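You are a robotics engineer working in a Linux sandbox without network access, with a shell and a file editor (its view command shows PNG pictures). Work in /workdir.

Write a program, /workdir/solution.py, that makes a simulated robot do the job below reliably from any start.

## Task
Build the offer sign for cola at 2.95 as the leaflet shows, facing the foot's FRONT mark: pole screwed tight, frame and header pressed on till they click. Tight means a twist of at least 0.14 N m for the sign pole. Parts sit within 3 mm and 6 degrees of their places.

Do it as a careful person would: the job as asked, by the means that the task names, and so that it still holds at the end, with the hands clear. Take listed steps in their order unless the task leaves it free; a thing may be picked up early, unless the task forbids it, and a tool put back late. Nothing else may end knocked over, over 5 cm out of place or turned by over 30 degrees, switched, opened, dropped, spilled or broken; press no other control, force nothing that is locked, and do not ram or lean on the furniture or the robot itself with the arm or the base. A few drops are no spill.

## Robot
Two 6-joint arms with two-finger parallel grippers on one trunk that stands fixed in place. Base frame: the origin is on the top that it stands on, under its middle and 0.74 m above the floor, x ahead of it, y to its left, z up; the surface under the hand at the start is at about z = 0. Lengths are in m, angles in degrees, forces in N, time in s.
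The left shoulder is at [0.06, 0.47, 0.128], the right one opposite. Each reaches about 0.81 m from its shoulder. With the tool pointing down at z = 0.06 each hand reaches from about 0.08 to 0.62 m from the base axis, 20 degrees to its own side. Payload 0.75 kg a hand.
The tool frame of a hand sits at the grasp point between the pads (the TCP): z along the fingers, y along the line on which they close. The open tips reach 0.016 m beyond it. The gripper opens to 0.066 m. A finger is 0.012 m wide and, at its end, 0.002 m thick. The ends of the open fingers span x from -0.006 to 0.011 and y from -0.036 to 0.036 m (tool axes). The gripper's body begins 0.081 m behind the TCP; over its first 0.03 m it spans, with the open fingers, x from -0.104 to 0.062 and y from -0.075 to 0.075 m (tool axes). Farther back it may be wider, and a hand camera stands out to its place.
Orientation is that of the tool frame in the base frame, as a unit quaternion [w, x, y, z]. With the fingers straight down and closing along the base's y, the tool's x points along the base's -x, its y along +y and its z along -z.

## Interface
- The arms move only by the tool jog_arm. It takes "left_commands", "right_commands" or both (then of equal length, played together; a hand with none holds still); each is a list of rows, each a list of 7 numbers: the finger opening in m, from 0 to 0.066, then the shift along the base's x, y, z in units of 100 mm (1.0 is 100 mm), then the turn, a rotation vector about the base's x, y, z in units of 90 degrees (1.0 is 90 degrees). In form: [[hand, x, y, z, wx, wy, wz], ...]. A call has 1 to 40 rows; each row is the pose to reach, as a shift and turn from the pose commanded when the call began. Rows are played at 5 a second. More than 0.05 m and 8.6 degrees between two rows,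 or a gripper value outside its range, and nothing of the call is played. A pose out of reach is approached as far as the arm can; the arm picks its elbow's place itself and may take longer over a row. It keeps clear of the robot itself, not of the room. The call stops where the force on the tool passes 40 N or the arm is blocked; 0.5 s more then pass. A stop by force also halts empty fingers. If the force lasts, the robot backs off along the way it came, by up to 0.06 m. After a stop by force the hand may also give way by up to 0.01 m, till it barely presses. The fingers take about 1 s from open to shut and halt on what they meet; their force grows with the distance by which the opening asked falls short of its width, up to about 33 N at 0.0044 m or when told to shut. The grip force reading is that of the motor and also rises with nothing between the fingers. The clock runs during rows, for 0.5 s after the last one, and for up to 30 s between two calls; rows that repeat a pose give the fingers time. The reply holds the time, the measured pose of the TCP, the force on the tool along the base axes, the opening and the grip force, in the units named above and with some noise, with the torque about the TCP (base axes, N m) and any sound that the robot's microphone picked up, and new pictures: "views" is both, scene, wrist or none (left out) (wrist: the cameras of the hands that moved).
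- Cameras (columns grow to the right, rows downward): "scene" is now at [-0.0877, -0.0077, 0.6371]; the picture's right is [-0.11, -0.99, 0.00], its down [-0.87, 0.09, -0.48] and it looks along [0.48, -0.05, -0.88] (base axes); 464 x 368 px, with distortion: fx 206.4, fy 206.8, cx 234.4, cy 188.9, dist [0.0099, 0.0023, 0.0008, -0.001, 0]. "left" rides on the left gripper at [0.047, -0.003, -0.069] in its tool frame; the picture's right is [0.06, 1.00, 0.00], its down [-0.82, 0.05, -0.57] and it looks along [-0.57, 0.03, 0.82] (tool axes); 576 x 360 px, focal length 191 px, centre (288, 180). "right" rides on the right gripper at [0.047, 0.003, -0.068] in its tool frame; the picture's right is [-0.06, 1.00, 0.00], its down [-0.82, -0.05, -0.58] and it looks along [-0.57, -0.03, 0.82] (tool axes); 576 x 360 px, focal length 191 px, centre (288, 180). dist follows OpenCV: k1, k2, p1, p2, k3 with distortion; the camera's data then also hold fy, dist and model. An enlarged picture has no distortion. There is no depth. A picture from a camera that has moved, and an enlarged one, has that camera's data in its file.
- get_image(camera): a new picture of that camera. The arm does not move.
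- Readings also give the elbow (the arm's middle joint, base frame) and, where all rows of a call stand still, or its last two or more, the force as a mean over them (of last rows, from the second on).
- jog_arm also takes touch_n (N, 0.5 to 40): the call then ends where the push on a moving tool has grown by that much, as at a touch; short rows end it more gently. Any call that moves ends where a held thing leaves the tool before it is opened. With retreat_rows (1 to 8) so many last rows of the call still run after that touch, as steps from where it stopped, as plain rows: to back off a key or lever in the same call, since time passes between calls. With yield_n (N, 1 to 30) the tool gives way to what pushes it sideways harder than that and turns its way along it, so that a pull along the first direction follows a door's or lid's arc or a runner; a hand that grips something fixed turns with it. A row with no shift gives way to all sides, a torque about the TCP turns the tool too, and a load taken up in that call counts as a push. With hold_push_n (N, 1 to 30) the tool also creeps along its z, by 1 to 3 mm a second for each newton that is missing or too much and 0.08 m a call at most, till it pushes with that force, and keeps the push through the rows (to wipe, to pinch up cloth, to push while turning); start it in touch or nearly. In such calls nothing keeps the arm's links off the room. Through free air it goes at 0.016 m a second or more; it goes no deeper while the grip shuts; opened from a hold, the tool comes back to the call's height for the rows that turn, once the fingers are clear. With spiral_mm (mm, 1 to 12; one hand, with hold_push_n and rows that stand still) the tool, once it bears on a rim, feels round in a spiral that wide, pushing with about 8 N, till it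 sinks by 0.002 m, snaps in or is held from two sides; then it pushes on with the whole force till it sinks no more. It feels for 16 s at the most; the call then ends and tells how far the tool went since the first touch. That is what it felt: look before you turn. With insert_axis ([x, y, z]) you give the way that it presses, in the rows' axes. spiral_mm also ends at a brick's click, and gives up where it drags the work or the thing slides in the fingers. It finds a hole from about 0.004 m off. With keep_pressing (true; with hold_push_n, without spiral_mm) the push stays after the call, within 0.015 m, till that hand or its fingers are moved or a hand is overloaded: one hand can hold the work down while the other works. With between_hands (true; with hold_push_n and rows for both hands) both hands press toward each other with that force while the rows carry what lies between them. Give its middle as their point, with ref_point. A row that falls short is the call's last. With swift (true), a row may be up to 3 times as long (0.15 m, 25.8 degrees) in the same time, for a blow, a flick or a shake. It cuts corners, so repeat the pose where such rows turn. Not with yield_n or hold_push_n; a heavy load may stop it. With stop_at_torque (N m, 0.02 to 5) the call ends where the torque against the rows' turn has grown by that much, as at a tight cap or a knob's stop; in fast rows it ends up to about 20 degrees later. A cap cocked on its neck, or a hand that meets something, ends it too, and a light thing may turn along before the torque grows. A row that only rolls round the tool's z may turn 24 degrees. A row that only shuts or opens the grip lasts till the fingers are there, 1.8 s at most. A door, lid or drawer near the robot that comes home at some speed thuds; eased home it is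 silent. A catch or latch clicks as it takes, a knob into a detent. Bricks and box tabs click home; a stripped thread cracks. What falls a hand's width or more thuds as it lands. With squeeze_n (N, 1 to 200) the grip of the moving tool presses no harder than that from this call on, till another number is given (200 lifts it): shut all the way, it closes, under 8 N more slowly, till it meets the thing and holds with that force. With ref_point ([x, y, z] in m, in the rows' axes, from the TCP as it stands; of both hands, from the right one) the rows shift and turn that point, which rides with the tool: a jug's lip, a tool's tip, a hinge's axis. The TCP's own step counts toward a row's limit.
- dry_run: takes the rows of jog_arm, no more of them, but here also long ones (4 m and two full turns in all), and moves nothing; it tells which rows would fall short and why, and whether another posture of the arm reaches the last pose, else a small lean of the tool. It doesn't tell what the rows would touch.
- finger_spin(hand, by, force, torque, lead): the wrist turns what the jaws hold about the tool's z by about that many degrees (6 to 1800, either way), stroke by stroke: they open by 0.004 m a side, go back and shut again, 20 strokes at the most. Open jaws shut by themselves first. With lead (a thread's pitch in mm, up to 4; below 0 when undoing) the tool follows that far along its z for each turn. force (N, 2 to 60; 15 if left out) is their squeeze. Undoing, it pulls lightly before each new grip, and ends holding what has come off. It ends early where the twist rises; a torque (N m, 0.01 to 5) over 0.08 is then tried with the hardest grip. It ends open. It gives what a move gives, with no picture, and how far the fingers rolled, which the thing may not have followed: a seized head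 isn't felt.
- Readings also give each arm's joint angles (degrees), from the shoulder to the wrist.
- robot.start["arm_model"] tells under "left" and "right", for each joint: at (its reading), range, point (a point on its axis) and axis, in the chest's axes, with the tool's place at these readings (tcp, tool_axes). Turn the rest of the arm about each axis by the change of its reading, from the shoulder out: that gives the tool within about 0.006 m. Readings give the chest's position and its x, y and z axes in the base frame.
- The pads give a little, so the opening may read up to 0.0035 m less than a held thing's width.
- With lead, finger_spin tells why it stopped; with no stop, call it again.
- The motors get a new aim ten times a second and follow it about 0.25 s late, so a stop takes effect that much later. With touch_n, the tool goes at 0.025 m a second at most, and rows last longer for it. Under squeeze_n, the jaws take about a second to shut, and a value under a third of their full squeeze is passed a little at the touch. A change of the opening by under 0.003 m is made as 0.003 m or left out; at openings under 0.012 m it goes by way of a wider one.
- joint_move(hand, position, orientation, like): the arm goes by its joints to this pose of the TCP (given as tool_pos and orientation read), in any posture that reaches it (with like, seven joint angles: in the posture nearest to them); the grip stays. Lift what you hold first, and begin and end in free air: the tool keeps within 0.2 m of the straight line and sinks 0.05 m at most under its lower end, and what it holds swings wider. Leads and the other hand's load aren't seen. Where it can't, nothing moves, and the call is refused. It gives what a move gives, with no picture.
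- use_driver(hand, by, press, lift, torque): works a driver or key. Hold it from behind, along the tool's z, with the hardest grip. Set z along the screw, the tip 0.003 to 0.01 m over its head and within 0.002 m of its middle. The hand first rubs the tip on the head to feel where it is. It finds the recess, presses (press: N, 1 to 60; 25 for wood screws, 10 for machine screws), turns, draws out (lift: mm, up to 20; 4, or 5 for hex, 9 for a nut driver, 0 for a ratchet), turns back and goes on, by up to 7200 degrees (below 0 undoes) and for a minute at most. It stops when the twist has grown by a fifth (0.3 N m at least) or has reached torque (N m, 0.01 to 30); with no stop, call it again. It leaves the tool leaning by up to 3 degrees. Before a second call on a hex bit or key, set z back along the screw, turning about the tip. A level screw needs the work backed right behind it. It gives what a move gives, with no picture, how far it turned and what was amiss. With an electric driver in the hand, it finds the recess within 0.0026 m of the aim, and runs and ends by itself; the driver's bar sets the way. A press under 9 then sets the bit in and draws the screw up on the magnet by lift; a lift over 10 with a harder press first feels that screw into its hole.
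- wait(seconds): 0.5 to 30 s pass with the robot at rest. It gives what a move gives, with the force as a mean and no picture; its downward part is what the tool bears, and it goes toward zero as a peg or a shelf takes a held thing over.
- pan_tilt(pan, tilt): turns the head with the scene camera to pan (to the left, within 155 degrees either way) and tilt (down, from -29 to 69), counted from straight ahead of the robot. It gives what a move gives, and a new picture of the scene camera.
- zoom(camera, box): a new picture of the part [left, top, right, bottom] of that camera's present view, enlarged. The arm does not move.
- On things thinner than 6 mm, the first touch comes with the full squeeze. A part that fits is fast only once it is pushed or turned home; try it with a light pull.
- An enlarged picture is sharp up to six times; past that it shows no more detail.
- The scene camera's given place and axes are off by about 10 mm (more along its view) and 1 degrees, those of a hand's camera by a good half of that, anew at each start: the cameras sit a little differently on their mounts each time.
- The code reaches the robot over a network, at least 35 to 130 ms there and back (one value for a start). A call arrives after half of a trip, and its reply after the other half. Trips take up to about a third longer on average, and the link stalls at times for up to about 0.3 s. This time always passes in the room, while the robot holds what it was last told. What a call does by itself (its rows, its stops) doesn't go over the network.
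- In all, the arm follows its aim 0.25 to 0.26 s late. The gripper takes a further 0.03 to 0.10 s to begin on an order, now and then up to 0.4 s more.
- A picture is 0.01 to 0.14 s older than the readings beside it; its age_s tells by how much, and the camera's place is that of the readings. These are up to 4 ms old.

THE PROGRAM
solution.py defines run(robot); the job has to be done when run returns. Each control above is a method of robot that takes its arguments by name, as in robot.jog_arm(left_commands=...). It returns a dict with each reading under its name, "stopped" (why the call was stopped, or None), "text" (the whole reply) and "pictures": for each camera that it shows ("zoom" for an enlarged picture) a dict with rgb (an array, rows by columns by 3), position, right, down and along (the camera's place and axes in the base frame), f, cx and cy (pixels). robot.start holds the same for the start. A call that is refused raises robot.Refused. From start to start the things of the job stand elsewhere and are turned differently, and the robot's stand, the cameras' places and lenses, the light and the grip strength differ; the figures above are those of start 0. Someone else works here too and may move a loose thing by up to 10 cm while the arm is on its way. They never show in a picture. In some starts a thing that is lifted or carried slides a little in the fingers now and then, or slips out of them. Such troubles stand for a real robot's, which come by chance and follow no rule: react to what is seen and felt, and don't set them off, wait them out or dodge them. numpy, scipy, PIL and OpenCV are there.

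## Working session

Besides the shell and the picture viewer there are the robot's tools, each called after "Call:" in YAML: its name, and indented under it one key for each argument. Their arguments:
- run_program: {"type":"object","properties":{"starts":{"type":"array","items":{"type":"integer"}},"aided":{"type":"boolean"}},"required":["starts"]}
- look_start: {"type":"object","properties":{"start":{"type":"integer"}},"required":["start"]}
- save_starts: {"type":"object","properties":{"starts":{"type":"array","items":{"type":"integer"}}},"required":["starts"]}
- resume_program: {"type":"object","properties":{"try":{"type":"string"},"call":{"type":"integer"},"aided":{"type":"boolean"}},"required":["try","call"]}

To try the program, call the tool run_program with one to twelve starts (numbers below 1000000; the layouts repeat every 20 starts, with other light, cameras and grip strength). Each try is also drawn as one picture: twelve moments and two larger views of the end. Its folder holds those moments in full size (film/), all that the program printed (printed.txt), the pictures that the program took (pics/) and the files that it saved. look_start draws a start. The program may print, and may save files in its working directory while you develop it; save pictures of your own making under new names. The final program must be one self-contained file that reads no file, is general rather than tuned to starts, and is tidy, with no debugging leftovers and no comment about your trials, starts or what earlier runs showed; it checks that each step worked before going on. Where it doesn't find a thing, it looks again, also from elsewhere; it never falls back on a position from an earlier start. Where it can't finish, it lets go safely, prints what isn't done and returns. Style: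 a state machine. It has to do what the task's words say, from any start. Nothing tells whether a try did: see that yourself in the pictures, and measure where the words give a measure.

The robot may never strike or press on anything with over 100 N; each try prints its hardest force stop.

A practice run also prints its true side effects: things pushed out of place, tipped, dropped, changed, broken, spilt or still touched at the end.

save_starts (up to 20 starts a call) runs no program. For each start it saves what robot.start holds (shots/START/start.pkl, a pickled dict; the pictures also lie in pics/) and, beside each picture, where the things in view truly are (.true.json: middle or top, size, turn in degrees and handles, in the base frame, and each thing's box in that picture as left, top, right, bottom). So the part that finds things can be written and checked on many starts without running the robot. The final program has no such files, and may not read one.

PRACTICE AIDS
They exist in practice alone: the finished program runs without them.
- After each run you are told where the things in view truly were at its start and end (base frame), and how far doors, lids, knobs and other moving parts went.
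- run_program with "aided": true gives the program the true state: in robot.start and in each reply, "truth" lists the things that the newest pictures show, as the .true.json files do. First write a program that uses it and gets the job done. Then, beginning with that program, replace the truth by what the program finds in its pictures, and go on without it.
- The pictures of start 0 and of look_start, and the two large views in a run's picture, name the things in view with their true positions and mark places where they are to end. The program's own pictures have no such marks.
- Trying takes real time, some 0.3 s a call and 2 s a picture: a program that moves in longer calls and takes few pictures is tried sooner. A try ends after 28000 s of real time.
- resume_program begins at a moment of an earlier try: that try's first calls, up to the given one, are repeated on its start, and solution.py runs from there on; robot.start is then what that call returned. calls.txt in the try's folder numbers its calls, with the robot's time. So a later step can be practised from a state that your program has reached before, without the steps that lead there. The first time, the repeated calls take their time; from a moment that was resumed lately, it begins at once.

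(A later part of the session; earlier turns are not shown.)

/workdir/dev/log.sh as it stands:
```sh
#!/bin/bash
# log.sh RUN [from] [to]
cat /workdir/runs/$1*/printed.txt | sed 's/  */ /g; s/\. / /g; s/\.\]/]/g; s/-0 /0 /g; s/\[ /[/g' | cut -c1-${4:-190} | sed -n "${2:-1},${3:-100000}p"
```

Call:
run_program:
  starts: [22,26,29,30,35,36]

```text
start 22: the program ran to its end; ended at 1193 s after 634 calls; force stops 0; side effects: none; picture: runs/024_start22/film.png
truly, at the start (base frame, m): sign foot middle [0.125, 0.043, 0.016], turned 82.0 degrees; cola tile middle [0.313, -0.221, 0.043], turned -87.0 degrees; number two tile middle [0.263, -0.316, 0.043], turned -87.0 degrees; number nine tile middle [0.207, -0.297, 0.043], turned -87.0 degrees; number five tile middle [0.258, -0.212, 0.043], turned -87.0 degrees; sign pole middle [0.162, 0.198, 0.013], turned 3.0 degrees; price frame middle [0.246, 0.249, 0.042], turned -97.0 degrees; sign header middle [0.368, 0.247, 0.019], turned -97.0 degrees; tea tile middle [0.317, -0.301, 0.043], turned -87.0 degrees; number seven tile middle [0.26, -0.264, 0.043], turned -87.0 degrees; leaflet middle [0.54, 0.053, 0.133], turned -91.0 degrees; tile holder middle [0.26, -0.264, 0.011], turned -87.0 degrees; number three tile middle [0.204, -0.237, 0.043], turned -87.0 degrees
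truly, at the end (base frame, m): sign foot middle [0.122, 0.054, 0.016], turned 78.0 degrees; cola tile middle [0.109, -0.005, 0.131], turned 78.0 degrees; number two tile middle [0.121, 0.048, 0.131], turned 78.0 degrees; number nine tile middle [0.129, 0.091, 0.131], turned 78.0 degrees; number five tile middle [0.138, 0.129, 0.131], turned 78.0 degrees; sign pole middle [0.122, 0.054, 0.055], turned -44.0 degrees; price frame middle [0.122, 0.054, 0.123], turned 78.0 degrees; sign header middle [0.122, 0.054, 0.176], turned 78.0 degrees; tea tile middle [0.312, -0.31, 0.043], turned -87.0 degrees; number seven tile middle [0.255, -0.273, 0.043], turned -87.0 degrees; tile holder middle [0.255, -0.273, 0.011], turned -87.0 degrees; number three tile middle [0.199, -0.245, 0.043], turned -87.0 degrees
chi 1 
    #612 right sees header: q 0.81 off [-1.6 -1.3  0.   1.1  0.2  0.2] chi 7 
      frame on foot [-0.4 -0.2  0.8  0.1 -0.1  0.2]
    #612 MISPLACED [-1.4  0.4  4.7  0.3 -1.4  0.1] in hand [ 0.8  1.8  9.7 -2.4  3.9 -0.7]
      there? False [-1.4  0.4 -8.3  0.3 -1.4  0.1]
    #614 arrive left: [ 1.3 -0.5 -0.5] [ 0.1 -0.  -1.4  0.1  0.   0.4]
    #616 left sees foot: q 0.96 off [-0.1  0.3  0.2  0.   0.  -0. ] chi 0 
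    #616 left sees frame: q 0.00 off [0. 0. 0. 0. 0. 0.] chi 0 REJECTED
    #616 left sees header: q 0.88 off [ 0.4  1.1 -1.5  0.2 -0.1 -0. ] chi 2 
    #618 right sees foot: q 0.00 off [0. 0. 0. 0. 0. 0.] chi 0 REJECTED
    #618 right sees frame: q 0.70 off [-0.  -0.2 -0.   0.   0.1 -0. ] chi 1 
    #618 right sees header: q 0.63 off [-0.8 -0.7  1.5 -0.3 -0.2 -0. ] chi 8 
      frame on foot [-0.4 -0.2  0.8  0.1 -0.1  0.2]
    #618 MISPLACED [ 0.9  0.3 11.6 -0.3 -0.1  0.2] in hand [ 0.4  1.6 10.1 -2.3  4.  -0.7]
      there? False [ 0.9  0.3 -1.4 -0.3 -0.1  0.2]
    #619 arrive left: [-0.1 -0.4 -0.  -0.   0.1  0.3]
    #621 left sees foot: q 0.96 off [-0.1 -0.1  0.3 -0.   0.  -0. ] chi 0 
    #621 left sees frame: q 0.00 off [0. 0. 0. 0. 0. 0.] chi 0 REJECTED
    #621 left sees header: q 0.90 off [ 0.4  1.1 -1.2  0.3 -0.2  0. ] chi 2 
    #623 right sees foot: q 0.00 off [0. 0. 0. 0. 0. 0.] chi 0 REJECTED
    #623 right sees frame: q 0.70 off [-0.  -0.1 -0.   0.   0.1 -0. ] chi 1 
    #623 right sees header: q 0.65 off [-0.6 -0.6  1.2 -0.4 -0.2  0.1] chi 6 
      frame on foot [-0.4 -0.2  0.8  0.1 -0.1  0.2]
    #623 MISPLACED [ 0.9 -0.3 12.8 -0.6 -0.1  0.3] in hand [-0.1  1.5 10.3 -2.   4.1 -0.6]
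      there? False [ 0.9 -0.3 -0.2 -0.6 -0.1  0.3]
    #624 jog_arm t=1176.5 stopped=None | heard: snap
    #624 push -8: off [-1.7  0.1 -0.7 -0.1  0.2  0.6] F [1.2, -5.5, 15.0]
== check header #628 t=1182.2 cpu=366 
    #630 left sees foot: q 0.97 off [-0.2  0.6  1.   0.1 -0.  -0.1] chi 1 
    #630 left sees frame: q 0.00 off [0. 0. 0. 0. 0. 0.] chi 0 REJECTED
    #630 left sees header: q 0.96 off [-0.1  0.3 -2.  -0.2 -0.   0.4] chi 1 
    #632 right sees foot: q 0.00 off [0. 0. 0. 0. 0. 0.] chi 0 REJECTED
    #632 right sees frame: q 0.72 off [ 0.2 -0.7  0.   0.   0.  -0.1] chi 1 
    #632 right sees header: q 0.71 off [-0.   0.2  1.7  0.  -0.2 -0. ] chi 9 
      frame on foot [-0.4 -0.2  0.7  0.1 -0.1  0.2]
    #632 MISPLACED [ 0.2  0.2 -0.3 -0.3  0.1  0.3]  [ 0.2  0.2 -0.3 -0.3  0.1  0.3]
== finish  #632 t=1182.2 cpu=368 
The sign is built.

start 26: the program ran to its end; ended at 1008 s after 628 calls; force stops 0; side effects: none; picture: runs/024_start26/film.png
truly, at the start (base frame, m): sign foot middle [0.19, -0.124, 0.016], turned -175.0 degrees; cola tile middle [0.339, -0.341, 0.043], turned -111.0 degrees; number two tile middle [0.255, -0.408, 0.043], turned -111.0 degrees; number nine tile middle [0.212, -0.368, 0.043], turned -111.0 degrees; number five tile middle [0.292, -0.31, 0.043], turned -111.0 degrees; sign pole middle [0.165, 0.037, 0.013], turned -152.0 degrees; price frame middle [0.358, 0.174, 0.042], turned -82.0 degrees; sign header middle [0.481, 0.058, 0.008], turned 73.0 degrees; number seven tile middle [0.274, -0.359, 0.043], turned -111.0 degrees; tea tile middle [0.311, -0.416, 0.043], turned -111.0 degrees; number three tile middle [0.233, -0.311, 0.043], turned -111.0 degrees; tile holder middle [0.274, -0.359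, 0.011], turned -111.0 degrees
truly, at the end (base frame, m): sign foot middle [0.189, -0.127, 0.016], turned -175.0 degrees; cola tile middle [0.249, -0.121, 0.131], turned -174.0 degrees; number two tile middle [0.194, -0.126, 0.131], turned -174.0 degrees; number nine tile middle [0.151, -0.131, 0.131], turned -174.0 degrees; number five tile middle [0.113, -0.135, 0.131], turned -175.0 degrees; sign pole middle [0.189, -0.127, 0.055], turned 1.0 degrees; price frame middle [0.189, -0.127, 0.123], turned -174.0 degrees; sign header middle [0.189, -0.127, 0.176], turned -174.0 degrees; tea tile middle [0.302, -0.423, 0.043], turned -110.0 degrees; number seven tile middle [0.264, -0.366, 0.043], turned -111.0 degrees; tile holder middle [0.264, -0.366, 0.011], turned -111.0 degrees; number three tile middle [0.224, -0.319, 0.043], turned -111.0 degrees
  0.   0. ] chi 0 
    #607 left sees header: q 0.62 off [ 0.8 -0.  -0.1  0.1 -0.2 -0. ] chi 2 
      frame on foot [-0.2  0.1  0.8 -0.   0.1  1.1]
    #607 MISPLACED [-0.3  1.2 14.1 -0.2  0.  -0.1] in hand [ 3.7  1.3 -1.7 -1.9 -0.4  0.4]
      there? False [-0.3  1.2  1.1 -0.2  0.  -0.1]
    #608 arrive right: [ 0.2 -0.2  1.1 -0.3  0.1 -0.1]
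    #610 right sees foot: q 0.99 off [-0.  0.  0.  0.  0.  0.] chi 0 
    #610 right sees frame: q 0.00 off [0. 0. 0. 0. 0. 0.] chi 0 REJECTED
    #610 right sees header: q 0.86 off [-0.7 -0.   0.  -0.   0.1 -0. ] chi 0 
    #612 left sees foot: q 0.00 off [0. 0. 0. 0. 0. 0.] chi 0 REJECTED
    #612 left sees frame: q 0.67 off [-0.1 -0.  -0.  -0.   0.   0. ] chi 0 
    #612 left sees header: q 0.63 off [ 0.6  0.1  0.   0.2 -0.2 -0. ] chi 2 
      frame on foot [-0.2  0.   0.8 -0.   0.1  1.1]
    #612 MISPLACED [-0.1  1.5 13.3 -0.3  0.1 -0.2] in hand [ 3.8  1.3 -1.8 -1.8 -0.4  0.4]
      there? False [-0.1  1.5  0.3 -0.3  0.1 -0.2]
    #613 arrive right: [-0.2 -0.1  1.3 -0.3  0.   0.1]
    #615 right sees foot: q 0.99 off [ 0.3 -0.2 -0.  -0.  -0.   0. ] chi 0 
    #615 right sees frame: q 0.00 off [0. 0. 0. 0. 0. 0.] chi 0 REJECTED
    #615 right sees header: q 0.86 off [-0.7 -0.1 -0.1 -0.   0.1 -0. ] chi 0 
    #617 left sees foot: q 0.00 off [0. 0. 0. 0. 0. 0.] chi 0 REJECTED
    #617 left sees frame: q 0.68 off [-0.3  0.  -0.  -0.  -0.  -0. ] chi 3 
    #617 left sees header: q 0.61 off [ 0.1  0.1  0.1  0.2 -0.2 -0.1] chi 1 
      frame on foot [-0.2  0.   0.8 -0.   0.1  1.1]
    #617 MISPLACED [-0.2  1.6 14.  -0.2  0.  -0.1] in hand [ 3.5  1.2 -1.7 -1.8 -0.4  0.4]
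      there? False [-0.2  1.6  1.  -0.2  0.  -0.1]
    #618 jog_arm t=989.4 stopped=None | heard: snap
    #618 push -8: off [-2.2 -1.5  0.2 -0.1 -0.1  0.2] F [-1.4, -1.4, 16.5]
== check header #622 t=995.2 cpu=230 
    #624 right sees foot: q 0.99 off [ 0.6  0.3  1.2  0.2 -0.1  0.1] chi 2 
    #624 right sees frame: q 0.10 off [ 0.1 -0.2  0.   0.1  0.   0.9] chi 2 REJECTED
    #624 right sees header: q 0.96 off [-0.5 -1.8 -1.3  0.7  0.5 -0.1] chi 8 
    #626 left sees foot: q 0.00 off [0. 0. 0. 0. 0. 0.] chi 0 REJECTED
    #626 left sees frame: q 0.62 off [ 0.   2.2  0.   0.   0.  -0.1] chi 5 
    #626 left sees header: q 0.82 off [-0.1  0.2  1.2  0.2 -0.4 -0. ] chi 5 
      frame on foot [-0.2  0.   0.8 -0.   0.1  1.1]
    #626 MISPLACED [ 0.3  1.  -0.2 -0.8 -0.1 -0.1]  [ 0.3  1.  -0.2 -0.8 -0.1 -0.1]
== finish  #626 t=995.2 cpu=233 
The sign is built.

start 29: the program ran to its end; ended at 845 s after 431 calls; force stops 0; side effects: none; picture: runs/024_start29/film.png
truly, at the start (base frame, m): sign foot middle [0.197, 0.038, 0.016], turned -38.0 degrees; cola tile middle [0.292, -0.175, 0.043], turned -82.0 degrees; number two tile middle [0.25, -0.273, 0.043], turned -82.0 degrees; number nine tile middle [0.193, -0.259, 0.043], turned -82.0 degrees; number five tile middle [0.236, -0.17, 0.043], turned -82.0 degrees; sign pole middle [0.115, 0.242, 0.013], turned 101.0 degrees; price frame middle [0.313, 0.302, 0.042], turned -92.0 degrees; sign header middle [0.362, 0.243, 0.019], turned -87.0 degrees; number seven tile middle [0.243, -0.222, 0.043], turned -82.0 degrees; leaflet middle [0.499, 0.119, 0.133], turned -92.0 degrees; tea tile middle [0.303, -0.254, 0.043], turned -82.0 degrees; number three tile middle [0.184, -0.2, 0.043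], turned -82.0 degrees; tile holder middle [0.243, -0.222, 0.011], turned -82.0 degrees
truly, at the end (base frame, m): sign foot middle [0.232, 0.095, 0.016], turned -82.0 degrees; cola tile middle [0.211, 0.358, 0.002], turned 94.0 degrees; number two tile middle [0.247, -0.275, 0.043], turned -82.0 degrees; number nine tile middle [0.189, -0.261, 0.043], turned -82.0 degrees; number five tile middle [0.232, -0.172, 0.043], turned -82.0 degrees; sign pole middle [0.232, 0.095, 0.055], turned 126.0 degrees; price frame middle [0.232, 0.095, 0.123], turned -55.0 degrees; sign header middle [0.362, 0.243, 0.019], turned -87.0 degrees; tea tile middle [0.299, -0.256, 0.043], turned -82.0 degrees; number seven tile middle [0.239, -0.224, 0.043], turned -82.0 degrees; tile holder middle [0.239, -0.224, 0.011], turned -82.0 degrees; number three tile middle [0.181, -0.201, 0.043], turned -82.0 degrees; leaflet middle [0.499, 0.119, 0.133], turned -92.0 degrees
a: q 0.29 off [ 5.2 -5.   5.4 -0.7 -0.1 -0.6] chi 4 REJECTED
Setback in mount: the frame is not where it was.
== recover cola #390 t=737.9 cpu=133 
== survey cola #395 t=761.7 cpu=133 
    #397 scene sees foot: q 0.71 off [ 0.  -0.   0.9 -0.2  0.2 -0. ] chi 1 
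    examined foot by scene: best 0.90 next 0.19 at [230.6 101.1   0.9] z [0. 0. 1.]
== mount cola #397 t=761.7 cpu=135 left pad [-22.3   0.2  55.6] z [ 0.7  0.  -0.7] x [0.7 0.  0.7] open 24
    #402 left sees foot: q 0.85 off [ 9.  -2.6 -5.8  0.4  0.3  1.4] chi 4 
    #402 left sees frame: q 0.05 off [-0.   0.  -0.  -0.  -0.   0.1] chi 0 REJECTED
    #402 left sees cola: q 0.77 off [ 0.1 -0.3 -0.1 -0.8 -0.1  0.1] chi 1 
    #404 right sees foot: q 0.30 off [-14.5  15.    1.5   1.7   1.2   1.4] chi 5 REJECTED
    #404 right sees frame: q 0.04 off [-0.3  0.9  0.2  0.2  0.2  0.1] chi 0 REJECTED
    #404 right sees cola: q 0.28 off [-9.8  8.4 19.9  0.5 -3.1  2.5] chi 15 REJECTED
    #406 scene sees foot: q 0.57 off [-4.6  4.2  0.   0.   0.  -0.5] chi 3 REJECTED
    #406 scene sees frame: q 0.01 off [ 0.9 -0.6  0.   0.   0.   0. ] chi 0 REJECTED
    #406 scene sees cola: q 0.32 off [-0.3  4.1  0.1 -0.4 -0.5  1.3] chi 4 REJECTED
Setback in mount: the frame is not where it was.
== recover cola #406 t=774.7 cpu=140 
== survey cola #410 t=793.0 cpu=140 
    #412 scene sees foot: q 0.70 off [ 0.   0.   0.5 -0.1  0.1 -0. ] chi 0 
    examined foot by scene: best 0.89 next 0.19 at [232.5  99.9   0.6] z [0. 0. 1.]
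== mount cola #412 t=793.0 cpu=142 left pad [-21.8   0.2  56. ] z [ 0.7  0.  -0.8] x [0.8 0.  0.7] open 24
    #417 left sees foot: q 0.83 off [ 4.8 -3.9  0.  -0.4  0.4  0.7] chi 1 
    #417 left sees frame: q 0.03 off [-1.  -0.4  0.   0.1 -0.8  0.1] chi 2 REJECTED
    #417 left sees cola: q 0.73 off [ 0.6 -3.3  1.8 -2.9 -0.4  0.2] chi 1 
    #419 right sees foot: q 0.36 off [-12.3  13.8   1.9   1.6   1.    1.4] chi 3 REJECTED
    #419 right sees frame: q 0.14 off [ 22.9 -25.9  -8.3  -2.2   0.3  -4.2] chi 18 REJECTED
    #419 right sees cola: q 0.52 off [-10.5   5.6  16.5  -0.6  -4.7   2.8] chi 18 
    #421 scene sees foot: q 0.54 off [-1.4  2.9  0.   0.   0.  -0.1] chi 1 REJECTED
    #421 scene sees frame: q 0.08 off [-6.8  4.9 -0.1 -0.1 -0.   0.5] chi 6 REJECTED
    #421 scene sees cola: q 0.77 off [ 1.9  0.5 -0.  -2.2  0.5  4.1] chi 35 
Setback in mount: the frame is not where it was.
== give_up cola #421 t=805.9 cpu=147 
== finish cola #429 t=839.0 cpu=147 
Not done: cola, two, nine, five, header.

start 30: the program ran to its end; ended at 0 s after 2 calls; force stops 0; side effects: none; picture: runs/024_start30/film.png
truly, at the start (base frame, m): sign foot middle [0.17, -0.027, 0.016], turned 57.0 degrees; cola tile middle [0.158, -0.244, 0.043], turned -99.0 degrees; number two tile middle [0.089, -0.326, 0.043], turned -99.0 degrees; number nine tile middle [0.038, -0.295, 0.043], turned -99.0 degrees; number five tile middle [0.106, -0.223, 0.043], turned -99.0 degrees; sign pole middle [-0.017, 0.156, 0.013], turned -170.0 degrees; price frame middle [0.032, 0.2, 0.008], turned -104.0 degrees; sign header middle [0.21, 0.282, 0.019], turned -85.0 degrees; leaflet middle [0.474, 0.052, 0.133], turned -89.0 degrees; tea tile middle [0.145, -0.323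, 0.043], turned -99.0 degrees; number seven tile middle [0.097, -0.274, 0.043], turned -99.0 degrees; tile holder middle [0.097, -0.274, 0.011], turned -99.0 degrees; number three tile middle [0.048, -0.236, 0.043], turned -99.0 degrees
truly, at the end (base frame, m): sign foot middle [0.17, -0.027, 0.016], turned 57.0 degrees; cola tile middle [0.158, -0.244, 0.043], turned -99.0 degrees; number two tile middle [0.089, -0.326, 0.043], turned -99.0 degrees; number nine tile middle [0.038, -0.295, 0.043], turned -99.0 degrees; number five tile middle [0.106, -0.223, 0.043], turned -99.0 degrees; sign pole middle [-0.017, 0.156, 0.013], turned -170.0 degrees; price frame middle [0.032, 0.2, 0.008], turned -104.0 degrees; sign header middle [0.21, 0.282, 0.019], turned -85.0 degrees; leaflet middle [0.474, 0.052, 0.133], turned -89.0 degrees; tea tile middle [0.145, -0.323, 0.043], turned -99.0 degrees; number seven tile middle [0.097, -0.274, 0.043], turned -99.0 degrees; tile holder middle [0.097, -0.274, 0.011], turned -99.0 degrees; number three tile middle [0.048, -0.236, 0.043], turned -99.0 degrees
    #1 left sees left fingers: q 0.95 off [-12.4   0.2  12.    0.7  -0.1  -0.7] chi 14 
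    #2 right sees right fingers: q 0.99 off [10.4  4.4 -5.2 -0.  -0.2  0.4] chi 6 
== survey pole #2 t=0.0 cpu=1 
Setback in survey: the left arm has no free way.
== recover pole #2 t=0.0 cpu=1 
Setback in recover: the left arm has no free way.
== recover pole #2 t=0.0 cpu=1 
Setback in recover: the left arm has no free way.
== recover pole #2 t=0.0 cpu=1 
Setback in recover: the left arm has no free way.
== recover pole #2 t=0.0 cpu=1 
Setback in recover: the left arm has no free way.
== recover pole #2 t=0.0 cpu=1 
Setback in recover: the left arm has no free way.
== recover pole #2 t=0.0 cpu=1 
Setback in recover: the left arm has no free way.
== recover pole #2 t=0.0 cpu=1 
Setback in recover: the left arm has no free way.
== give_up pole #2 t=0.0 cpu=1 
Setback in give_up: the left arm has no free way.
== finish pole #2 t=0.0 cpu=1 
Setback in finish: the left arm has no free way.
Not done: pole, frame, cola, two, nine, five, header.

start 35: the program ran to its end; ended at 919 s after 571 calls; force stops 0; side effects: none; picture: runs/024_start35/film.png
truly, at the start (base frame, m): sign foot middle [0.213, 0.03, 0.016], turned 69.0 degrees; cola tile middle [0.308, -0.133, 0.043], turned -59.0 degrees; number two tile middle [0.307, -0.24, 0.043], turned -59.0 degrees; number nine tile middle [0.249, -0.249, 0.043], turned -59.0 degrees; number five tile middle [0.254, -0.15, 0.043], turned -59.0 degrees; sign pole middle [0.152, 0.188, 0.013], turned 1.0 degrees; price frame middle [0.253, 0.337, 0.042], turned -102.0 degrees; sign header middle [0.363, 0.298, 0.008], turned 70.0 degrees; tea tile middle [0.349, -0.201, 0.043], turned -59.0 degrees; number seven tile middle [0.281, -0.195, 0.043], turned -59.0 degrees; number three tile middle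 [0.218, -0.197, 0.043], turned -59.0 degrees; tile holder middle [0.281, -0.195, 0.011], turned -59.0 degrees; leaflet middle [0.55, -0.048, 0.133], turned -81.0 degrees
truly, at the end (base frame, m): sign foot middle [0.212, 0.031, 0.016], turned 69.0 degrees; cola tile middle [0.19, -0.025, 0.131], turned 69.0 degrees; number two tile middle [0.21, 0.026, 0.131], turned 69.0 degrees; number nine tile middle [0.226, 0.067, 0.131], turned 69.0 degrees; number five tile middle [0.24, 0.103, 0.131], turned 69.0 degrees; sign pole middle [0.212, 0.031, 0.055], turned 158.0 degrees; price frame middle [0.212, 0.031, 0.123], turned 69.0 degrees; sign header middle [0.212, 0.031, 0.176], turned 69.0 degrees; tea tile middle [0.345, -0.213, 0.043], turned -59.0 degrees; number seven tile middle [0.278, -0.206, 0.043], turned -60.0 degrees; number three tile middle [0.215, -0.208, 0.043], turned -60.0 degrees; tile holder middle [0.278, -0.206, 0.011], turned -60.0 degrees
es header: q 0.68 off [-0.3 -0.4 -0.3 -0.   0.3 -0.1] chi 1 
      frame on foot [-0.2  0.2  0.9 -0.1  0.3 -0.1]
    #549 MISPLACED [-0.3 -0.7 14.7  0.4 -1.5 -0.2] in hand [ 0.3 -1.2  0.6  1.9 -2.7 -1. ]
      there? False [-0.3 -0.7  1.7  0.4 -1.5 -0.2]
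    #550 arrive right: [ 0.   0.3  2.4  0.3 -0.2 -0.3]
    #552 right sees foot: q 1.00 off [-0.  -0.1 -0.1 -0.   0.  -0. ] chi 0 
    #552 right sees frame: q 0.00 off [0. 0. 0. 0. 0. 0.] chi 0 REJECTED
    #552 right sees header: q 0.72 off [-0.   0.1  0.   0.1 -0.1  0. ] chi 0 
    #554 left sees foot: q 0.00 off [0. 0. 0. 0. 0. 0.] chi 0 REJECTED
    #554 left sees frame: q 0.87 off [-0.1 -0.   0.  -0.  -0.  -0. ] chi 0 
    #554 left sees header: q 0.69 off [-0.2 -0.   0.1  0.   0.4 -0.1] chi 0 
      frame on foot [-0.2  0.2  0.9 -0.1  0.3 -0.1]
    #554 MISPLACED [-0.4 -0.3 14.9  0.5 -0.4 -0.4] in hand [ 0.3 -1.1  0.6  1.6 -2.7 -0.8]
      there? True [-0.4 -0.3  1.9  0.5 -0.4 -0.4]
    #555 push -8: off [ 1.4 -0.2  1.4  0.3 -0.2  0.1] F [2.7, 8.8, 13.5]
    #557 right sees foot: q 0.96 off [ 0.4  0.   0.   0.  -0.  -0.1] chi 0 
    #557 right sees frame: q 0.00 off [0. 0. 0. 0. 0. 0.] chi 0 REJECTED
    #557 right sees header: q 0.66 off [-0.1  0.1  0.1 -0.1 -0.1 -0.3] chi 2 
    #559 left sees foot: q 0.00 off [0. 0. 0. 0. 0. 0.] chi 0 REJECTED
    #559 left sees frame: q 0.85 off [-0.1 -0.  -0.   0.1 -0.  -0.1] chi 1 
    #559 left sees header: q 0.81 off [-0.7 -0.1  0.1 -0.   0.7  0.2] chi 2 
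      frame on foot [-0.2  0.2  0.9 -0.1  0.3 -0.3]
    #559 MISPLACED [-0.5 -1.8  1.2  0.5 -0.2  0.1] in hand [ 0.5 -0.6  0.2  1.3 -2.5 -0.3]
    #561 push -14: off [ 1.  -0.4  1.3  0.2 -0.2  0.2] F [2.6, 11.2, 18.3]
    #562 jog_arm t=902.5 stopped=None | heard: snap
    #562 push -19: off [ 0.9 -0.9  0.6  0.2 -0.2  0.3] F [5.0, 18.3, 23.3]
== check header #565 t=907.8 cpu=193 
    #567 right sees foot: q 0.95 off [-0.4 -0.8  1.4  0.1 -0.   0. ] chi 2 
    #567 right sees frame: q 0.00 off [0. 0. 0. 0. 0. 0.] chi 0 REJECTED
    #567 right sees header: q 0.96 off [ 1.2  0.  -1.1  0.6  0.3 -0. ] chi 4 
    #569 left sees foot: q 0.00 off [0. 0. 0. 0. 0. 0.] chi 0 REJECTED
    #569 left sees frame: q 0.83 off [-0.7  0.7  0.1 -0.  -0.  -0. ] chi 2 
    #569 left sees header: q 0.76 off [ 0.1 -0.1  1.3 -0.5  0.3 -0. ] chi 9 
      frame on foot [-0.2  0.2  0.8 -0.1  0.3 -0.3]
    #569 MISPLACED [ 0.2 -0.7  0.3  0.5 -0.  -0. ]  [ 0.2 -0.7  0.3  0.5 -0.  -0. ]
== finish  #569 t=907.8 cpu=195 
The sign is built.

start 36: the program ran to its end; ended at 1666 s after 1016 calls; force stops 0; side effects: none; picture: runs/024_start36/film.png
truly, at the start (base frame, m): sign foot middle [0.192, 0.052, 0.016], turned 172.0 degrees; cola tile middle [0.253, -0.165, 0.043], turned -105.0 degrees; number two tile middle [0.176, -0.239, 0.043], turned -105.0 degrees; number nine tile middle [0.129, -0.203, 0.043], turned -105.0 degrees; number five tile middle [0.203, -0.138, 0.043], turned -105.0 degrees; sign pole middle [0.146, 0.218, 0.037], turned -110.0 degrees; price frame middle [0.281, 0.244, 0.008], turned -103.0 degrees; sign header middle [0.399, 0.277, 0.008], turned 82.0 degrees; tea tile middle [0.232, -0.242, 0.043], turned -105.0 degrees; number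 seven tile middle [0.19, -0.189, 0.043], turned -105.0 degrees; number three tile middle [0.145, -0.145, 0.043], turned -105.0 degrees; tile holder middle [0.19, -0.189, 0.011], turned -105.0 degrees; leaflet middle [0.582, 0.145, 0.133], turned -93.0 degrees
truly, at the end (base frame, m): sign foot middle [0.196, 0.066, 0.016], turned 161.0 degrees; cola tile middle [0.376, 0.036, 0.002], turned 39.0 degrees; number two tile middle [0.201, 0.064, 0.131], turned 157.0 degrees; number nine tile middle [0.16, 0.082, 0.131], turned 157.0 degrees; number five tile middle [0.125, 0.097, 0.131], turned 157.0 degrees; sign pole middle [0.196, 0.066, 0.055], turned 42.0 degrees; price frame middle [0.196, 0.066, 0.123], turned 157.0 degrees; sign header middle [0.196, 0.066, 0.176], turned 156.0 degrees; tea tile middle [0.231, -0.245, 0.043], turned -106.0 degrees; number seven tile middle [0.189, -0.191, 0.043], turned -106.0 degrees; tile holder middle [0.189, -0.191, 0.011], turned -106.0 degrees; leaflet middle [0.582, 0.145, 0.133], turned -93.0 degrees; number three tile middle [0.145, -0.147, 0.043], turned -106.0 degrees

      frame on foot [-0.   0.2  0.6 -0.2 -0.  -4.2]
    #993 MISPLACED [-0.6 -1.1 12.3 -0.   0.3  0.3] in hand [-4.1  0.2  1.9 -0.  -3.2 -0.1]
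      there? False [-0.6 -1.1 -0.7 -0.   0.3  0.3]
    #995 arrive left: [-0.7  0.1  0.2] [-0.2 -0.1  1.8 -0.2 -0.1  0.1]
    #997 left sees foot: q 0.98 off [ 0.1  0.2  0.   0.   0.  -0. ] chi 0 
    #997 left sees frame: q 0.00 off [0. 0. 0. 0. 0. 0.] chi 0 REJECTED
    #997 left sees header: q 0.88 off [-0.3  0.1 -0.   0.  -0.1  0. ] chi 0 
    #999 right sees foot: q 0.00 off [0. 0. 0. 0. 0. 0.] chi 0 REJECTED
    #999 right sees frame: q 0.88 off [ 0.1 -0.   0.1  0.   0.  -0.1] chi 1 
    #999 right sees header: q 0.39 off [ 2.4 -0.4  2.8 -0.2  0.2  0.1] chi 17 REJECTED
      frame on foot [-0.   0.2  0.6 -0.2 -0.  -4.2]
    #999 MISPLACED [-0.3 -1.4 14.7 -0.2  0.1  0.1] in hand [-4.4  0.2  1.9  0.  -3.1 -0.1]
      there? False [-0.3 -1.4  1.7 -0.2  0.1  0.1]
    #1000 push -8: off [-3.4 -0.  -1.2  0.2  0.1  0.1] F [0.8, -3.7, 12.5]
    #1002 left sees foot: q 0.97 off [ 0.4 -0.4  0.1  0.   0.   0. ] chi 0 
    #1002 left sees frame: q 0.00 off [0. 0. 0. 0. 0. 0.] chi 0 REJECTED
    #1002 left sees header: q 0.87 off [-0.3  0.1 -0.  -0.1 -0.1  0. ] chi 0 
    #1004 right sees foot: q 0.00 off [0. 0. 0. 0. 0. 0.] chi 0 REJECTED
    #1004 right sees frame: q 0.84 off [-0.2  0.1  0.   0.  -0.   0. ] chi 0 
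    #1004 right sees header: q 0.54 off [ 2.3 -1.9  2.6 -2.2  0.9  0.3] chi 22 
      frame on foot [-0.   0.2  0.6 -0.3 -0.  -4.3]
    #1004 MISPLACED [ 0.9  0.5  1.5  2.1 -0.2  0.4] in hand [-2.3  1.5  1.2 -2.  -2.8 -0.8]
    #1006 push -14: off [-3.1  0.4 -0.4 -0.1  0.1  0.3] F [0.1, -3.5, 19.2]
    #1007 jog_arm t=1648.7 stopped=None | heard: snap
    #1007 push -19: off [-3.4  0.4 -1.3  0.   0.2  0.3] F [1.1, -6.3, 25.0]
== check header #1010 t=1653.4 cpu=312 
    #1012 left sees foot: q 0.96 off [-1.2  0.9  1.4  0.   0.2  0. ] chi 3 
    #1012 left sees frame: q 0.00 off [0. 0. 0. 0. 0. 0.] chi 0 REJECTED
    #1012 left sees header: q 0.95 off [ 0.1  0.1 -2.  -0.1 -0.1  0. ] chi 1 
    #1014 right sees foot: q 0.00 off [0. 0. 0. 0. 0. 0.] chi 0 REJECTED
    #1014 right sees frame: q 0.85 off [ 0.1 -0.3  0.1  0.   0.  -0.1] chi 0 
    #1014 right sees header: q 0.42 off [ 0.9  0.4  1.2 -0.6  0.1  0.4] chi 11 REJECTED
      frame on foot [-0.   0.2  0.5 -0.3  0.  -4.3]
    #1014 MISPLACED [-0.  -0.1 -1.9  0.1  0.1  0.1]  [-0.  -0.1 -1.9  0.1  0.1  0.1]
== finish  #1014 t=1653.4 cpu=314 
The sign is built.
```

```bash
cd /workdir; for s in 22 26 29 35 36; do echo "--- $s"; dev/log.sh 024_start$s | grep -nE "^==|Setback|stopped=s|heard" | grep -vE "== (survey|recover)|torque grew|heard: snap" | cut -c1-150; done
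```

```text
--- 22
14:== pick pole #18 t=5.9 cpu=24 left pad [0 0 9] z [1 0 0] x [0 0 -1] open 49
24:== hand_over pole #30 t=52.9 cpu=34 right pad [0 0 44] z [0 0 -1] x [0 -1 0] open 42
34:== mount pole #47 t=89.5 cpu=38 right pad [-0.1 1.1 43.4] z [0 0 -1] x [0 -1 -0] open 42
76:== screw pole #97 t=190.4 cpu=72 
100:== check pole #144 t=292.9 cpu=76 
106:== pick frame #151 t=307.4 cpu=78 left pad [0 0 14] z [0 0 -1] x [1 0 0] open 44
116:== mount frame #163 t=327.0 cpu=84 left pad [-1.2 0.1 12.7] z [0 0 -1] x [1 0 0] open 44
254:== check frame #303 t=511.7 cpu=128 
260:== pick cola #308 t=519.2 cpu=131 right pad [0 0 60] z [0.3 0 -1 ] x [-1 0 -0.3] open 24
270:== mount cola #322 t=546.3 cpu=134 right pad [0.5 -0.1 59.2] z [0.3 0 -1 ] x [-1 0 -0.3] open 24
330:== check cola #370 t=627.5 cpu=155 
339:== pick two #375 t=636.2 cpu=159 right pad [0 0 60] z [0.3 0 -1 ] x [-1 0 -0.3] open 24
349:== mount two #387 t=655.1 cpu=161 right pad [-0.4 0 62 ] z [0.3 0 -1 ] x [-1 0 -0.3] open 24
394:== check two #429 t=756.8 cpu=207 
402:Setback in choose: the left arm has no free way.
405:== pick nine #437 t=788.3 cpu=227 right pad [0 0 60] z [0.5 0 -0.9] x [-0.9 0 -0.5] open 24
415:== mount nine #450 t=807.9 cpu=229 right pad [-0.6 0 59.9] z [0.5 0 -0.9] x [-0.9 0 -0.5] open 24
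416:Setback in mount: the left arm has no free way.
419:== mount nine #454 t=865.6 cpu=270 right pad [-0.6 0 59.9] z [0.5 0 -0.9] x [-0.9 0 -0.5] open 24
473:== check nine #503 t=967.4 cpu=311 
481:== pick five #508 t=977.6 cpu=316 right pad [0 0 60] z [0.5 0 -0.9] x [-0.9 0 -0.5] open 24
491:== mount five #520 t=996.5 cpu=318 right pad [1.8 0 60.1] z [0.5 0 -0.8] x [-0.8 0 -0.5] open 24
545:== check five #567 t=1086.3 cpu=348 
553:== pick header #572 t=1094.3 cpu=352 left pad [0 0 27] z [-0.3 0 -1 ] x [-1 0 0.3] open 36
569:== mount header #588 t=1120.0 cpu=355 left pad [-1.5 0 26.1] z [-0.3 0 -1 ] x [-1 0 0.3] open 36
621:== check header #628 t=1182.2 cpu=366 
630:== finish #632 t=1182.2 cpu=368 
--- 26
14:== pick pole #21 t=3.5 cpu=42 left pad [0 0 9] z [1 0 0] x [0 0 -1] open 49
30:== hand_over pole #37 t=75.6 cpu=50 right pad [0 0 44] z [0 0 -1] x [0 -1 0] open 42
43:== mount pole #55 t=111.7 cpu=55 right pad [0 -1.1 44.2] z [0 0 -1] x [0 -1 -0] open 42
71:== screw pole #85 t=155.1 cpu=63 
95:== check pole #130 t=251.2 cpu=66 
101:== pick frame #137 t=267.6 cpu=69 left pad [-80 0 14] z [0.7 0 -0.7] x [-0.7 0 -0.7] open 44
111:== hand_over frame #149 t=289.5 cpu=75 right pad [0 0 14] z [-0.2 0 -1 ] x [-1 0 0.2] open 44
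121:== mount frame #165 t=319.4 cpu=79 right pad [1.6 0 11.5] z [-0.2 0 -1 ] x [-1 0 0.2] open 44
266:== check frame #289 t=459.8 cpu=120 
272:== pick cola #294 t=467.7 cpu=123 right pad [0 0 60] z [0 0 -1] x [-1 0 0] open 24
273:Setback in pick: the right arm has no free way.
276:== pick cola #297 t=477.4 cpu=124 right pad [0 0 60] z [0 0 -1] x [-1 0 0] open 24
286:== mount cola #310 t=498.4 cpu=127 right pad [0.3 0 59.9] z [0 0 -1] x [-1 0 -0] open 24
346:== check cola #356 t=571.4 cpu=144 
355:== pick two #361 t=579.9 cpu=148 right pad [0 0 60] z [0 0 -1] x [-1 0 0] open 24
368:== mount two #376 t=606.1 cpu=150 right pad [1 0 60] z [0 0 -1] x [-1 0 -0] open 24
422:== check two #417 t=668.5 cpu=167 
430:== pick nine #422 t=676.7 cpu=171 right pad [0 0 60] z [0 0 -1] x [-1 0 0] open 24
440:== mount nine #435 t=699.8 cpu=173 right pad [0.5 0 60.6] z [0 0 -1] x [-1 0 -0] open 24
494:== check nine #481 t=772.0 cpu=188 
502:== pick five #486 t=780.0 cpu=192 right pad [0 0 60] z [0 0 -1] x [-1 0 0] open 24
515:== mount five #503 t=811.0 cpu=194 right pad [1.6 0 59.7] z [0 0 -1] x [-1 0 -0] open 24
569:== check five #544 t=872.5 cpu=209 
577:== pick header #549 t=881.8 cpu=212 left pad [65 3.5 19 ] z [-0.3 -1 0 ] x [-1 0.3 0 ] open 58
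581:Setback in pick: the header is not where it was.
586:== pick header #558 t=897.4 cpu=216 left pad [65 3.5 19 ] z [0 -1 0] x [-1 0 0] open 58
596:== hand_over header #570 t=917.3 cpu=218 right pad [0 0 27] z [0.3 0 -1 ] x [-1 0 -0.3] open 36
606:== mount header #587 t=947.5 cpu=220 right pad [0.7 0 26.1] z [0.3 0 -1 ] x [-1 0 -0.3] open 36
658:== check header #622 t=995.2 cpu=230 
667:== finish #626 t=995.2 cpu=233 
--- 29
14:== pick pole #18 t=6.0 cpu=29 left pad [0 0 9] z [1 0 0] x [0 0 1] open 49
27:== hand_over pole #34 t=67.4 cpu=39 right pad [0 0 44] z [0 0.5 -0.9] x [0 -0.9 -0.5] open 42
37:== mount pole #51 t=106.1 cpu=43 right pad [0 -0.2 42.6] z [0 0.5 -0.9] x [0 -0.9 -0.5] open 42
72:== screw pole #90 t=162.4 cpu=54 
96:== check pole #140 t=272.7 cpu=57 
102:== pick frame #147 t=287.9 cpu=60 left pad [-80 0 14] z [0.7 0 -0.7] x [-0.7 0 -0.7] open 44
112:== hand_over frame #160 t=316.5 cpu=67 right pad [0 0 14] z [-0.2 0 -1 ] x [-1 0 0.2] open 44
122:== mount frame #176 t=349.8 cpu=72 right pad [2.1 0 11.1] z [-0.2 0 -1 ] x [-1 0 0.2] open 44
151:== check frame #210 t=401.4 cpu=80 
157:== pick cola #215 t=409.3 cpu=83 right pad [26 0 59] z [-0.5 0 -0.9] x [-0.9 0 0.5] open 24
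158:Setback in pick: the right arm has no free way.
161:== pick cola #218 t=417.9 cpu=85 right pad [26 0 59] z [-0.5 0 -0.9] x [-0.9 0 0.5] open 24
174:== mount cola #233 t=441.2 cpu=87 right pad [27.2 0.3 63.5] z [-0.6 0 -0.8] x [-0.8 0 0.6] open 24
293:Setback in mount: it found no way there; nothing moved.
296:== hand_over cola #327 t=600.8 cpu=119 left pad [-26 0 14] z [1 0 0] x [0 0 -1] open 24
306:Setback in hand_over: the cola is not where it was.
309:Setback in recover: the right arm fell short.
312:== hand_over cola #348 t=648.6 cpu=122 left pad [-26 0 59] z [0.7 0 -0.7] x [0.7 0 0.7] open 24
319:Setback in hand_over: the cola is not where it was.
322:== hand_over cola #364 t=691.2 cpu=125 left pad [-26 0 59] z [0.7 0 -0.7] x [0.7 0 0.7] open 24
332:== mount cola #381 t=727.1 cpu=128 left pad [-22.2 0 55 ] z [0.7 0 -0.7] x [0.7 0 0.7] open 24
342:Setback in mount: the frame is not where it was.
347:== mount cola #397 t=761.7 cpu=135 left pad [-22.3 0.2 55.6] z [0.7 0 -0.7] x [0.7 0 0.7] open 24
357:Setback in mount: the frame is not where it was.
362:== mount cola #412 t=793.0 cpu=142 left pad [-21.8 0.2 56 ] z [0.7 0 -0.8] x [0.8 0 0.7] open 24
372:Setback in mount: the frame is not where it was.
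373:== give_up cola #421 t=805.9 cpu=147 
374:== finish cola #429 t=839.0 cpu=147 
--- 35
14:== pick pole #17 t=5.7 cpu=24 left pad [0 0 44] z [1 0 -0.3] x [-0.3 0 -1 ] open 42
24:== mount pole #30 t=55.5 cpu=33 left pad [0.4 0 43.7] z [1 0 -0.2] x [-0.2 0 -1 ] open 42
52:== screw pole #65 t=111.5 cpu=41 
76:== check pole #111 t=205.9 cpu=44 
82:== pick frame #118 t=217.7 cpu=47 left pad [0 0 14] z [0 0 -1] x [-1 0 0] open 44
92:== mount frame #130 t=240.9 cpu=53 left pad [-1.6 -0.1 13.7] z [0 0 -1] x [-1 0 -0] open 44
129:== check frame #174 t=312.0 cpu=64 
135:== pick cola #179 t=319.8 cpu=68 right pad [0 0 60] z [0.3 0 -1 ] x [-1 0 -0.3] open 24
138:Setback in pick: the holder is not where it was.
143:== pick cola #186 t=333.8 cpu=73 right pad [0 0 60] z [0.3 0 -1 ] x [-1 0 -0.3] open 24
153:== mount cola #198 t=355.2 cpu=75 right pad [-0.7 -0.2 59.7] z [0.3 0 -1 ] x [-1 0 -0.3] open 24
213:== check cola #241 t=419.7 cpu=92 
222:== pick two #246 t=427.6 cpu=95 right pad [0 0 60] z [0.3 0 -1 ] x [-1 0 -0.3] open 24
235:== mount two #261 t=451.6 cpu=98 right pad [-0.6 -0.1 59.7] z [0.3 0 -1 ] x [-1 0 -0.3] open 24
289:== check two #306 t=522.7 cpu=115 
297:== pick nine #311 t=530.3 cpu=119 right pad [0 0 60] z [0.5 0 -0.9] x [-0.9 0 -0.5] open 24
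307:== mount nine #323 t=548.6 cpu=121 right pad [-1.5 -0.1 58.2] z [0.5 0 -0.9] x [-0.9 0 -0.5] open 24
361:== check nine #371 t=625.5 cpu=137 
369:== pick five #376 t=633.5 cpu=140 right pad [9 0 59] z [0.5 0 -0.9] x [-0.9 0 -0.5] open 24
379:== mount five #389 t=655.2 cpu=143 right pad [8.6 0 59.9] z [0.5 0 -0.9] x [-0.9 0 -0.5] open 24
477:== check five #474 t=784.1 cpu=168 
485:== pick header #479 t=791.0 cpu=171 left pad [65 3.5 19 ] z [0 -1 0] x [-1 0 0] open 58
495:== hand_over header #492 t=811.6 cpu=173 right pad [0 0 27] z [0.5 0 -0.9] x [-0.9 0 -0.5] open 36
505:== mount header #508 t=838.1 cpu=175 right pad [-0.9 -0.1 27.5] z [0.5 0 -0.9] x [-0.9 0 -0.5] open 36
596:== check header #565 t=907.8 cpu=193 
605:== finish #569 t=907.8 cpu=195 
--- 36
14:== pick pole #18 t=6.1 cpu=24 left pad [0 0 44] z [0 0 -1] x [-0.9 -0.5 0 ] open 42
30:== mount pole #35 t=63.3 cpu=35 left pad [0.2 0 42.8] z [0 0 -1] x [-0.9 -0.5 0 ] open 42
51:== screw pole #62 t=106.9 cpu=41 
75:== check pole #107 t=196.0 cpu=44 
81:== pick frame #114 t=209.7 cpu=46 left pad [-65 14.2 9 ] z [0 -1 0] x [1 0 0] open 38
91:== hand_over frame #126 t=228.2 cpu=51 right pad [0 0 14] z [-0.2 0 -1 ] x [-1 0 0.2] open 44
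101:== mount frame #143 t=264.6 cpu=54 right pad [0.9 -0.1 11.5] z [-0.2 0 -1 ] x [-1 0 0.2] open 44
138:== check frame #188 t=337.6 cpu=65 
144:== pick cola #193 t=347.4 cpu=70 right pad [-26 0 59] z [0.3 0 -1 ] x [1 0 0.3] open 24
154:== hand_over cola #205 t=364.7 cpu=72 left pad [26 0 59] z [-0.7 0 -0.7] x [0.7 0 -0.7] open 24
164:== mount cola #221 t=394.9 cpu=75 left pad [26.5 -0.1 58.8] z [-0.7 0 -0.7] x [0.7 0 -0.7] open 24
393:Setback in mount: the cola is not where it was.
396:== mount cola #387 t=631.9 cpu=139 left pad [24.4 -1.4 54.4] z [-0.7 0 -0.7] x [0.7 -0.1 -0.7] open 24
406:Setback in mount: the cola is not where it was.
409:== mount cola #400 t=658.1 cpu=144 left pad [24.4 -1.4 54.5] z [-0.7 0 -0.7] x [0.7 -0.1 -0.7] open 24
469:Setback in mount: the cola is not where it was.
472:== hand_over cola #445 t=724.8 cpu=159 right pad [-26 0 14] z [1 0 0] x [0 0 -1] open 24
488:== hand_over cola #464 t=755.7 cpu=163 left pad [0 0 60] z [-0.3 0 -1 ] x [-1 0 0.3] open 24
496:Setback in hand_over: the cola is not where it was.
499:== hand_over cola #480 t=788.5 cpu=165 left pad [0 0 60] z [-0.3 0 -1 ] x [-1 0 0.3] open 24
516:== mount cola #501 t=827.2 cpu=168 left pad [0 -0.2 60.7] z [-0.2 0 -1 ] x [-1 0 0.2] open 24
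608:Setback in mount: the cola is not where it was.
611:== hand_over cola #575 t=953.2 cpu=197 right pad [26 0 14] z [-1 0 0] x [0 0 1] open 24
621:== hand_over cola #590 t=977.8 cpu=199 left pad [0 0 60] z [-0.3 0 -1 ] x [-1 0 0.3] open 24
634:== mount cola #611 t=1016.2 cpu=202 left pad [-0.9 0 59.4] z [-0.3 0 -1 ] x [-1 0 0.3] open 24
694:== check cola #660 t=1091.7 cpu=218 
703:== pick two #665 t=1102.5 cpu=224 left pad [-9 0 59] z [0.7 0 -0.7] x [0.7 0 0.7] open 24
713:== hand_over two #679 t=1129.1 cpu=227 right pad [9 0 14] z [-1 0 0] x [0 0 1] open 24
723:== hand_over two #694 t=1155.7 cpu=229 left pad [0 0 60] z [-0.3 0 -1 ] x [-1 0 0.3] open 24
733:== mount two #712 t=1205.6 cpu=232 left pad [-2 0 61.2] z [-0.3 0 -1 ] x [-1 0 0.3] open 24
787:== check two #755 t=1263.0 cpu=248 
795:== pick nine #760 t=1270.7 cpu=251 left pad [-9 0 59] z [0.5 0 -0.9] x [0.9 0 0.5] open 24
805:== mount nine #774 t=1298.7 cpu=253 left pad [-10.1 0.1 59.2] z [0.5 0 -0.9] x [0.9 0 0.5] open 24
841:== check nine #810 t=1354.4 cpu=263 
849:== pick five #815 t=1362.5 cpu=266 left pad [0 0 60] z [0.5 0 -0.9] x [-0.9 0 -0.5] open 24
859:== mount five #827 t=1380.3 cpu=268 left pad [0.8 0 60.6] z [0.5 0 -0.9] x [-0.9 0 -0.5] open 24
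913:== check five #874 t=1443.6 cpu=280 
921:== pick header #879 t=1450.5 cpu=283 left pad [65 3.5 19 ] z [0 -1 0] x [1 0 0] open 58
931:== hand_over header #891 t=1469.2 cpu=285 right pad [-60 0 11] z [0 0 1] x [1 0 0] open 36
941:== hand_over header #908 t=1498.7 cpu=287 left pad [0 0 27] z [-0.3 0 -1 ] x [-1 0 0.3] open 36
954:== mount header #928 t=1541.7 cpu=290 left pad [-1.3 -0.1 26.5] z [-0.3 0 -1 ] x [-1 0 0.3] open 36
1065:== check header #1010 t=1653.4 cpu=312 
1074:== finish #1014 t=1653.4 cpu=314 
```

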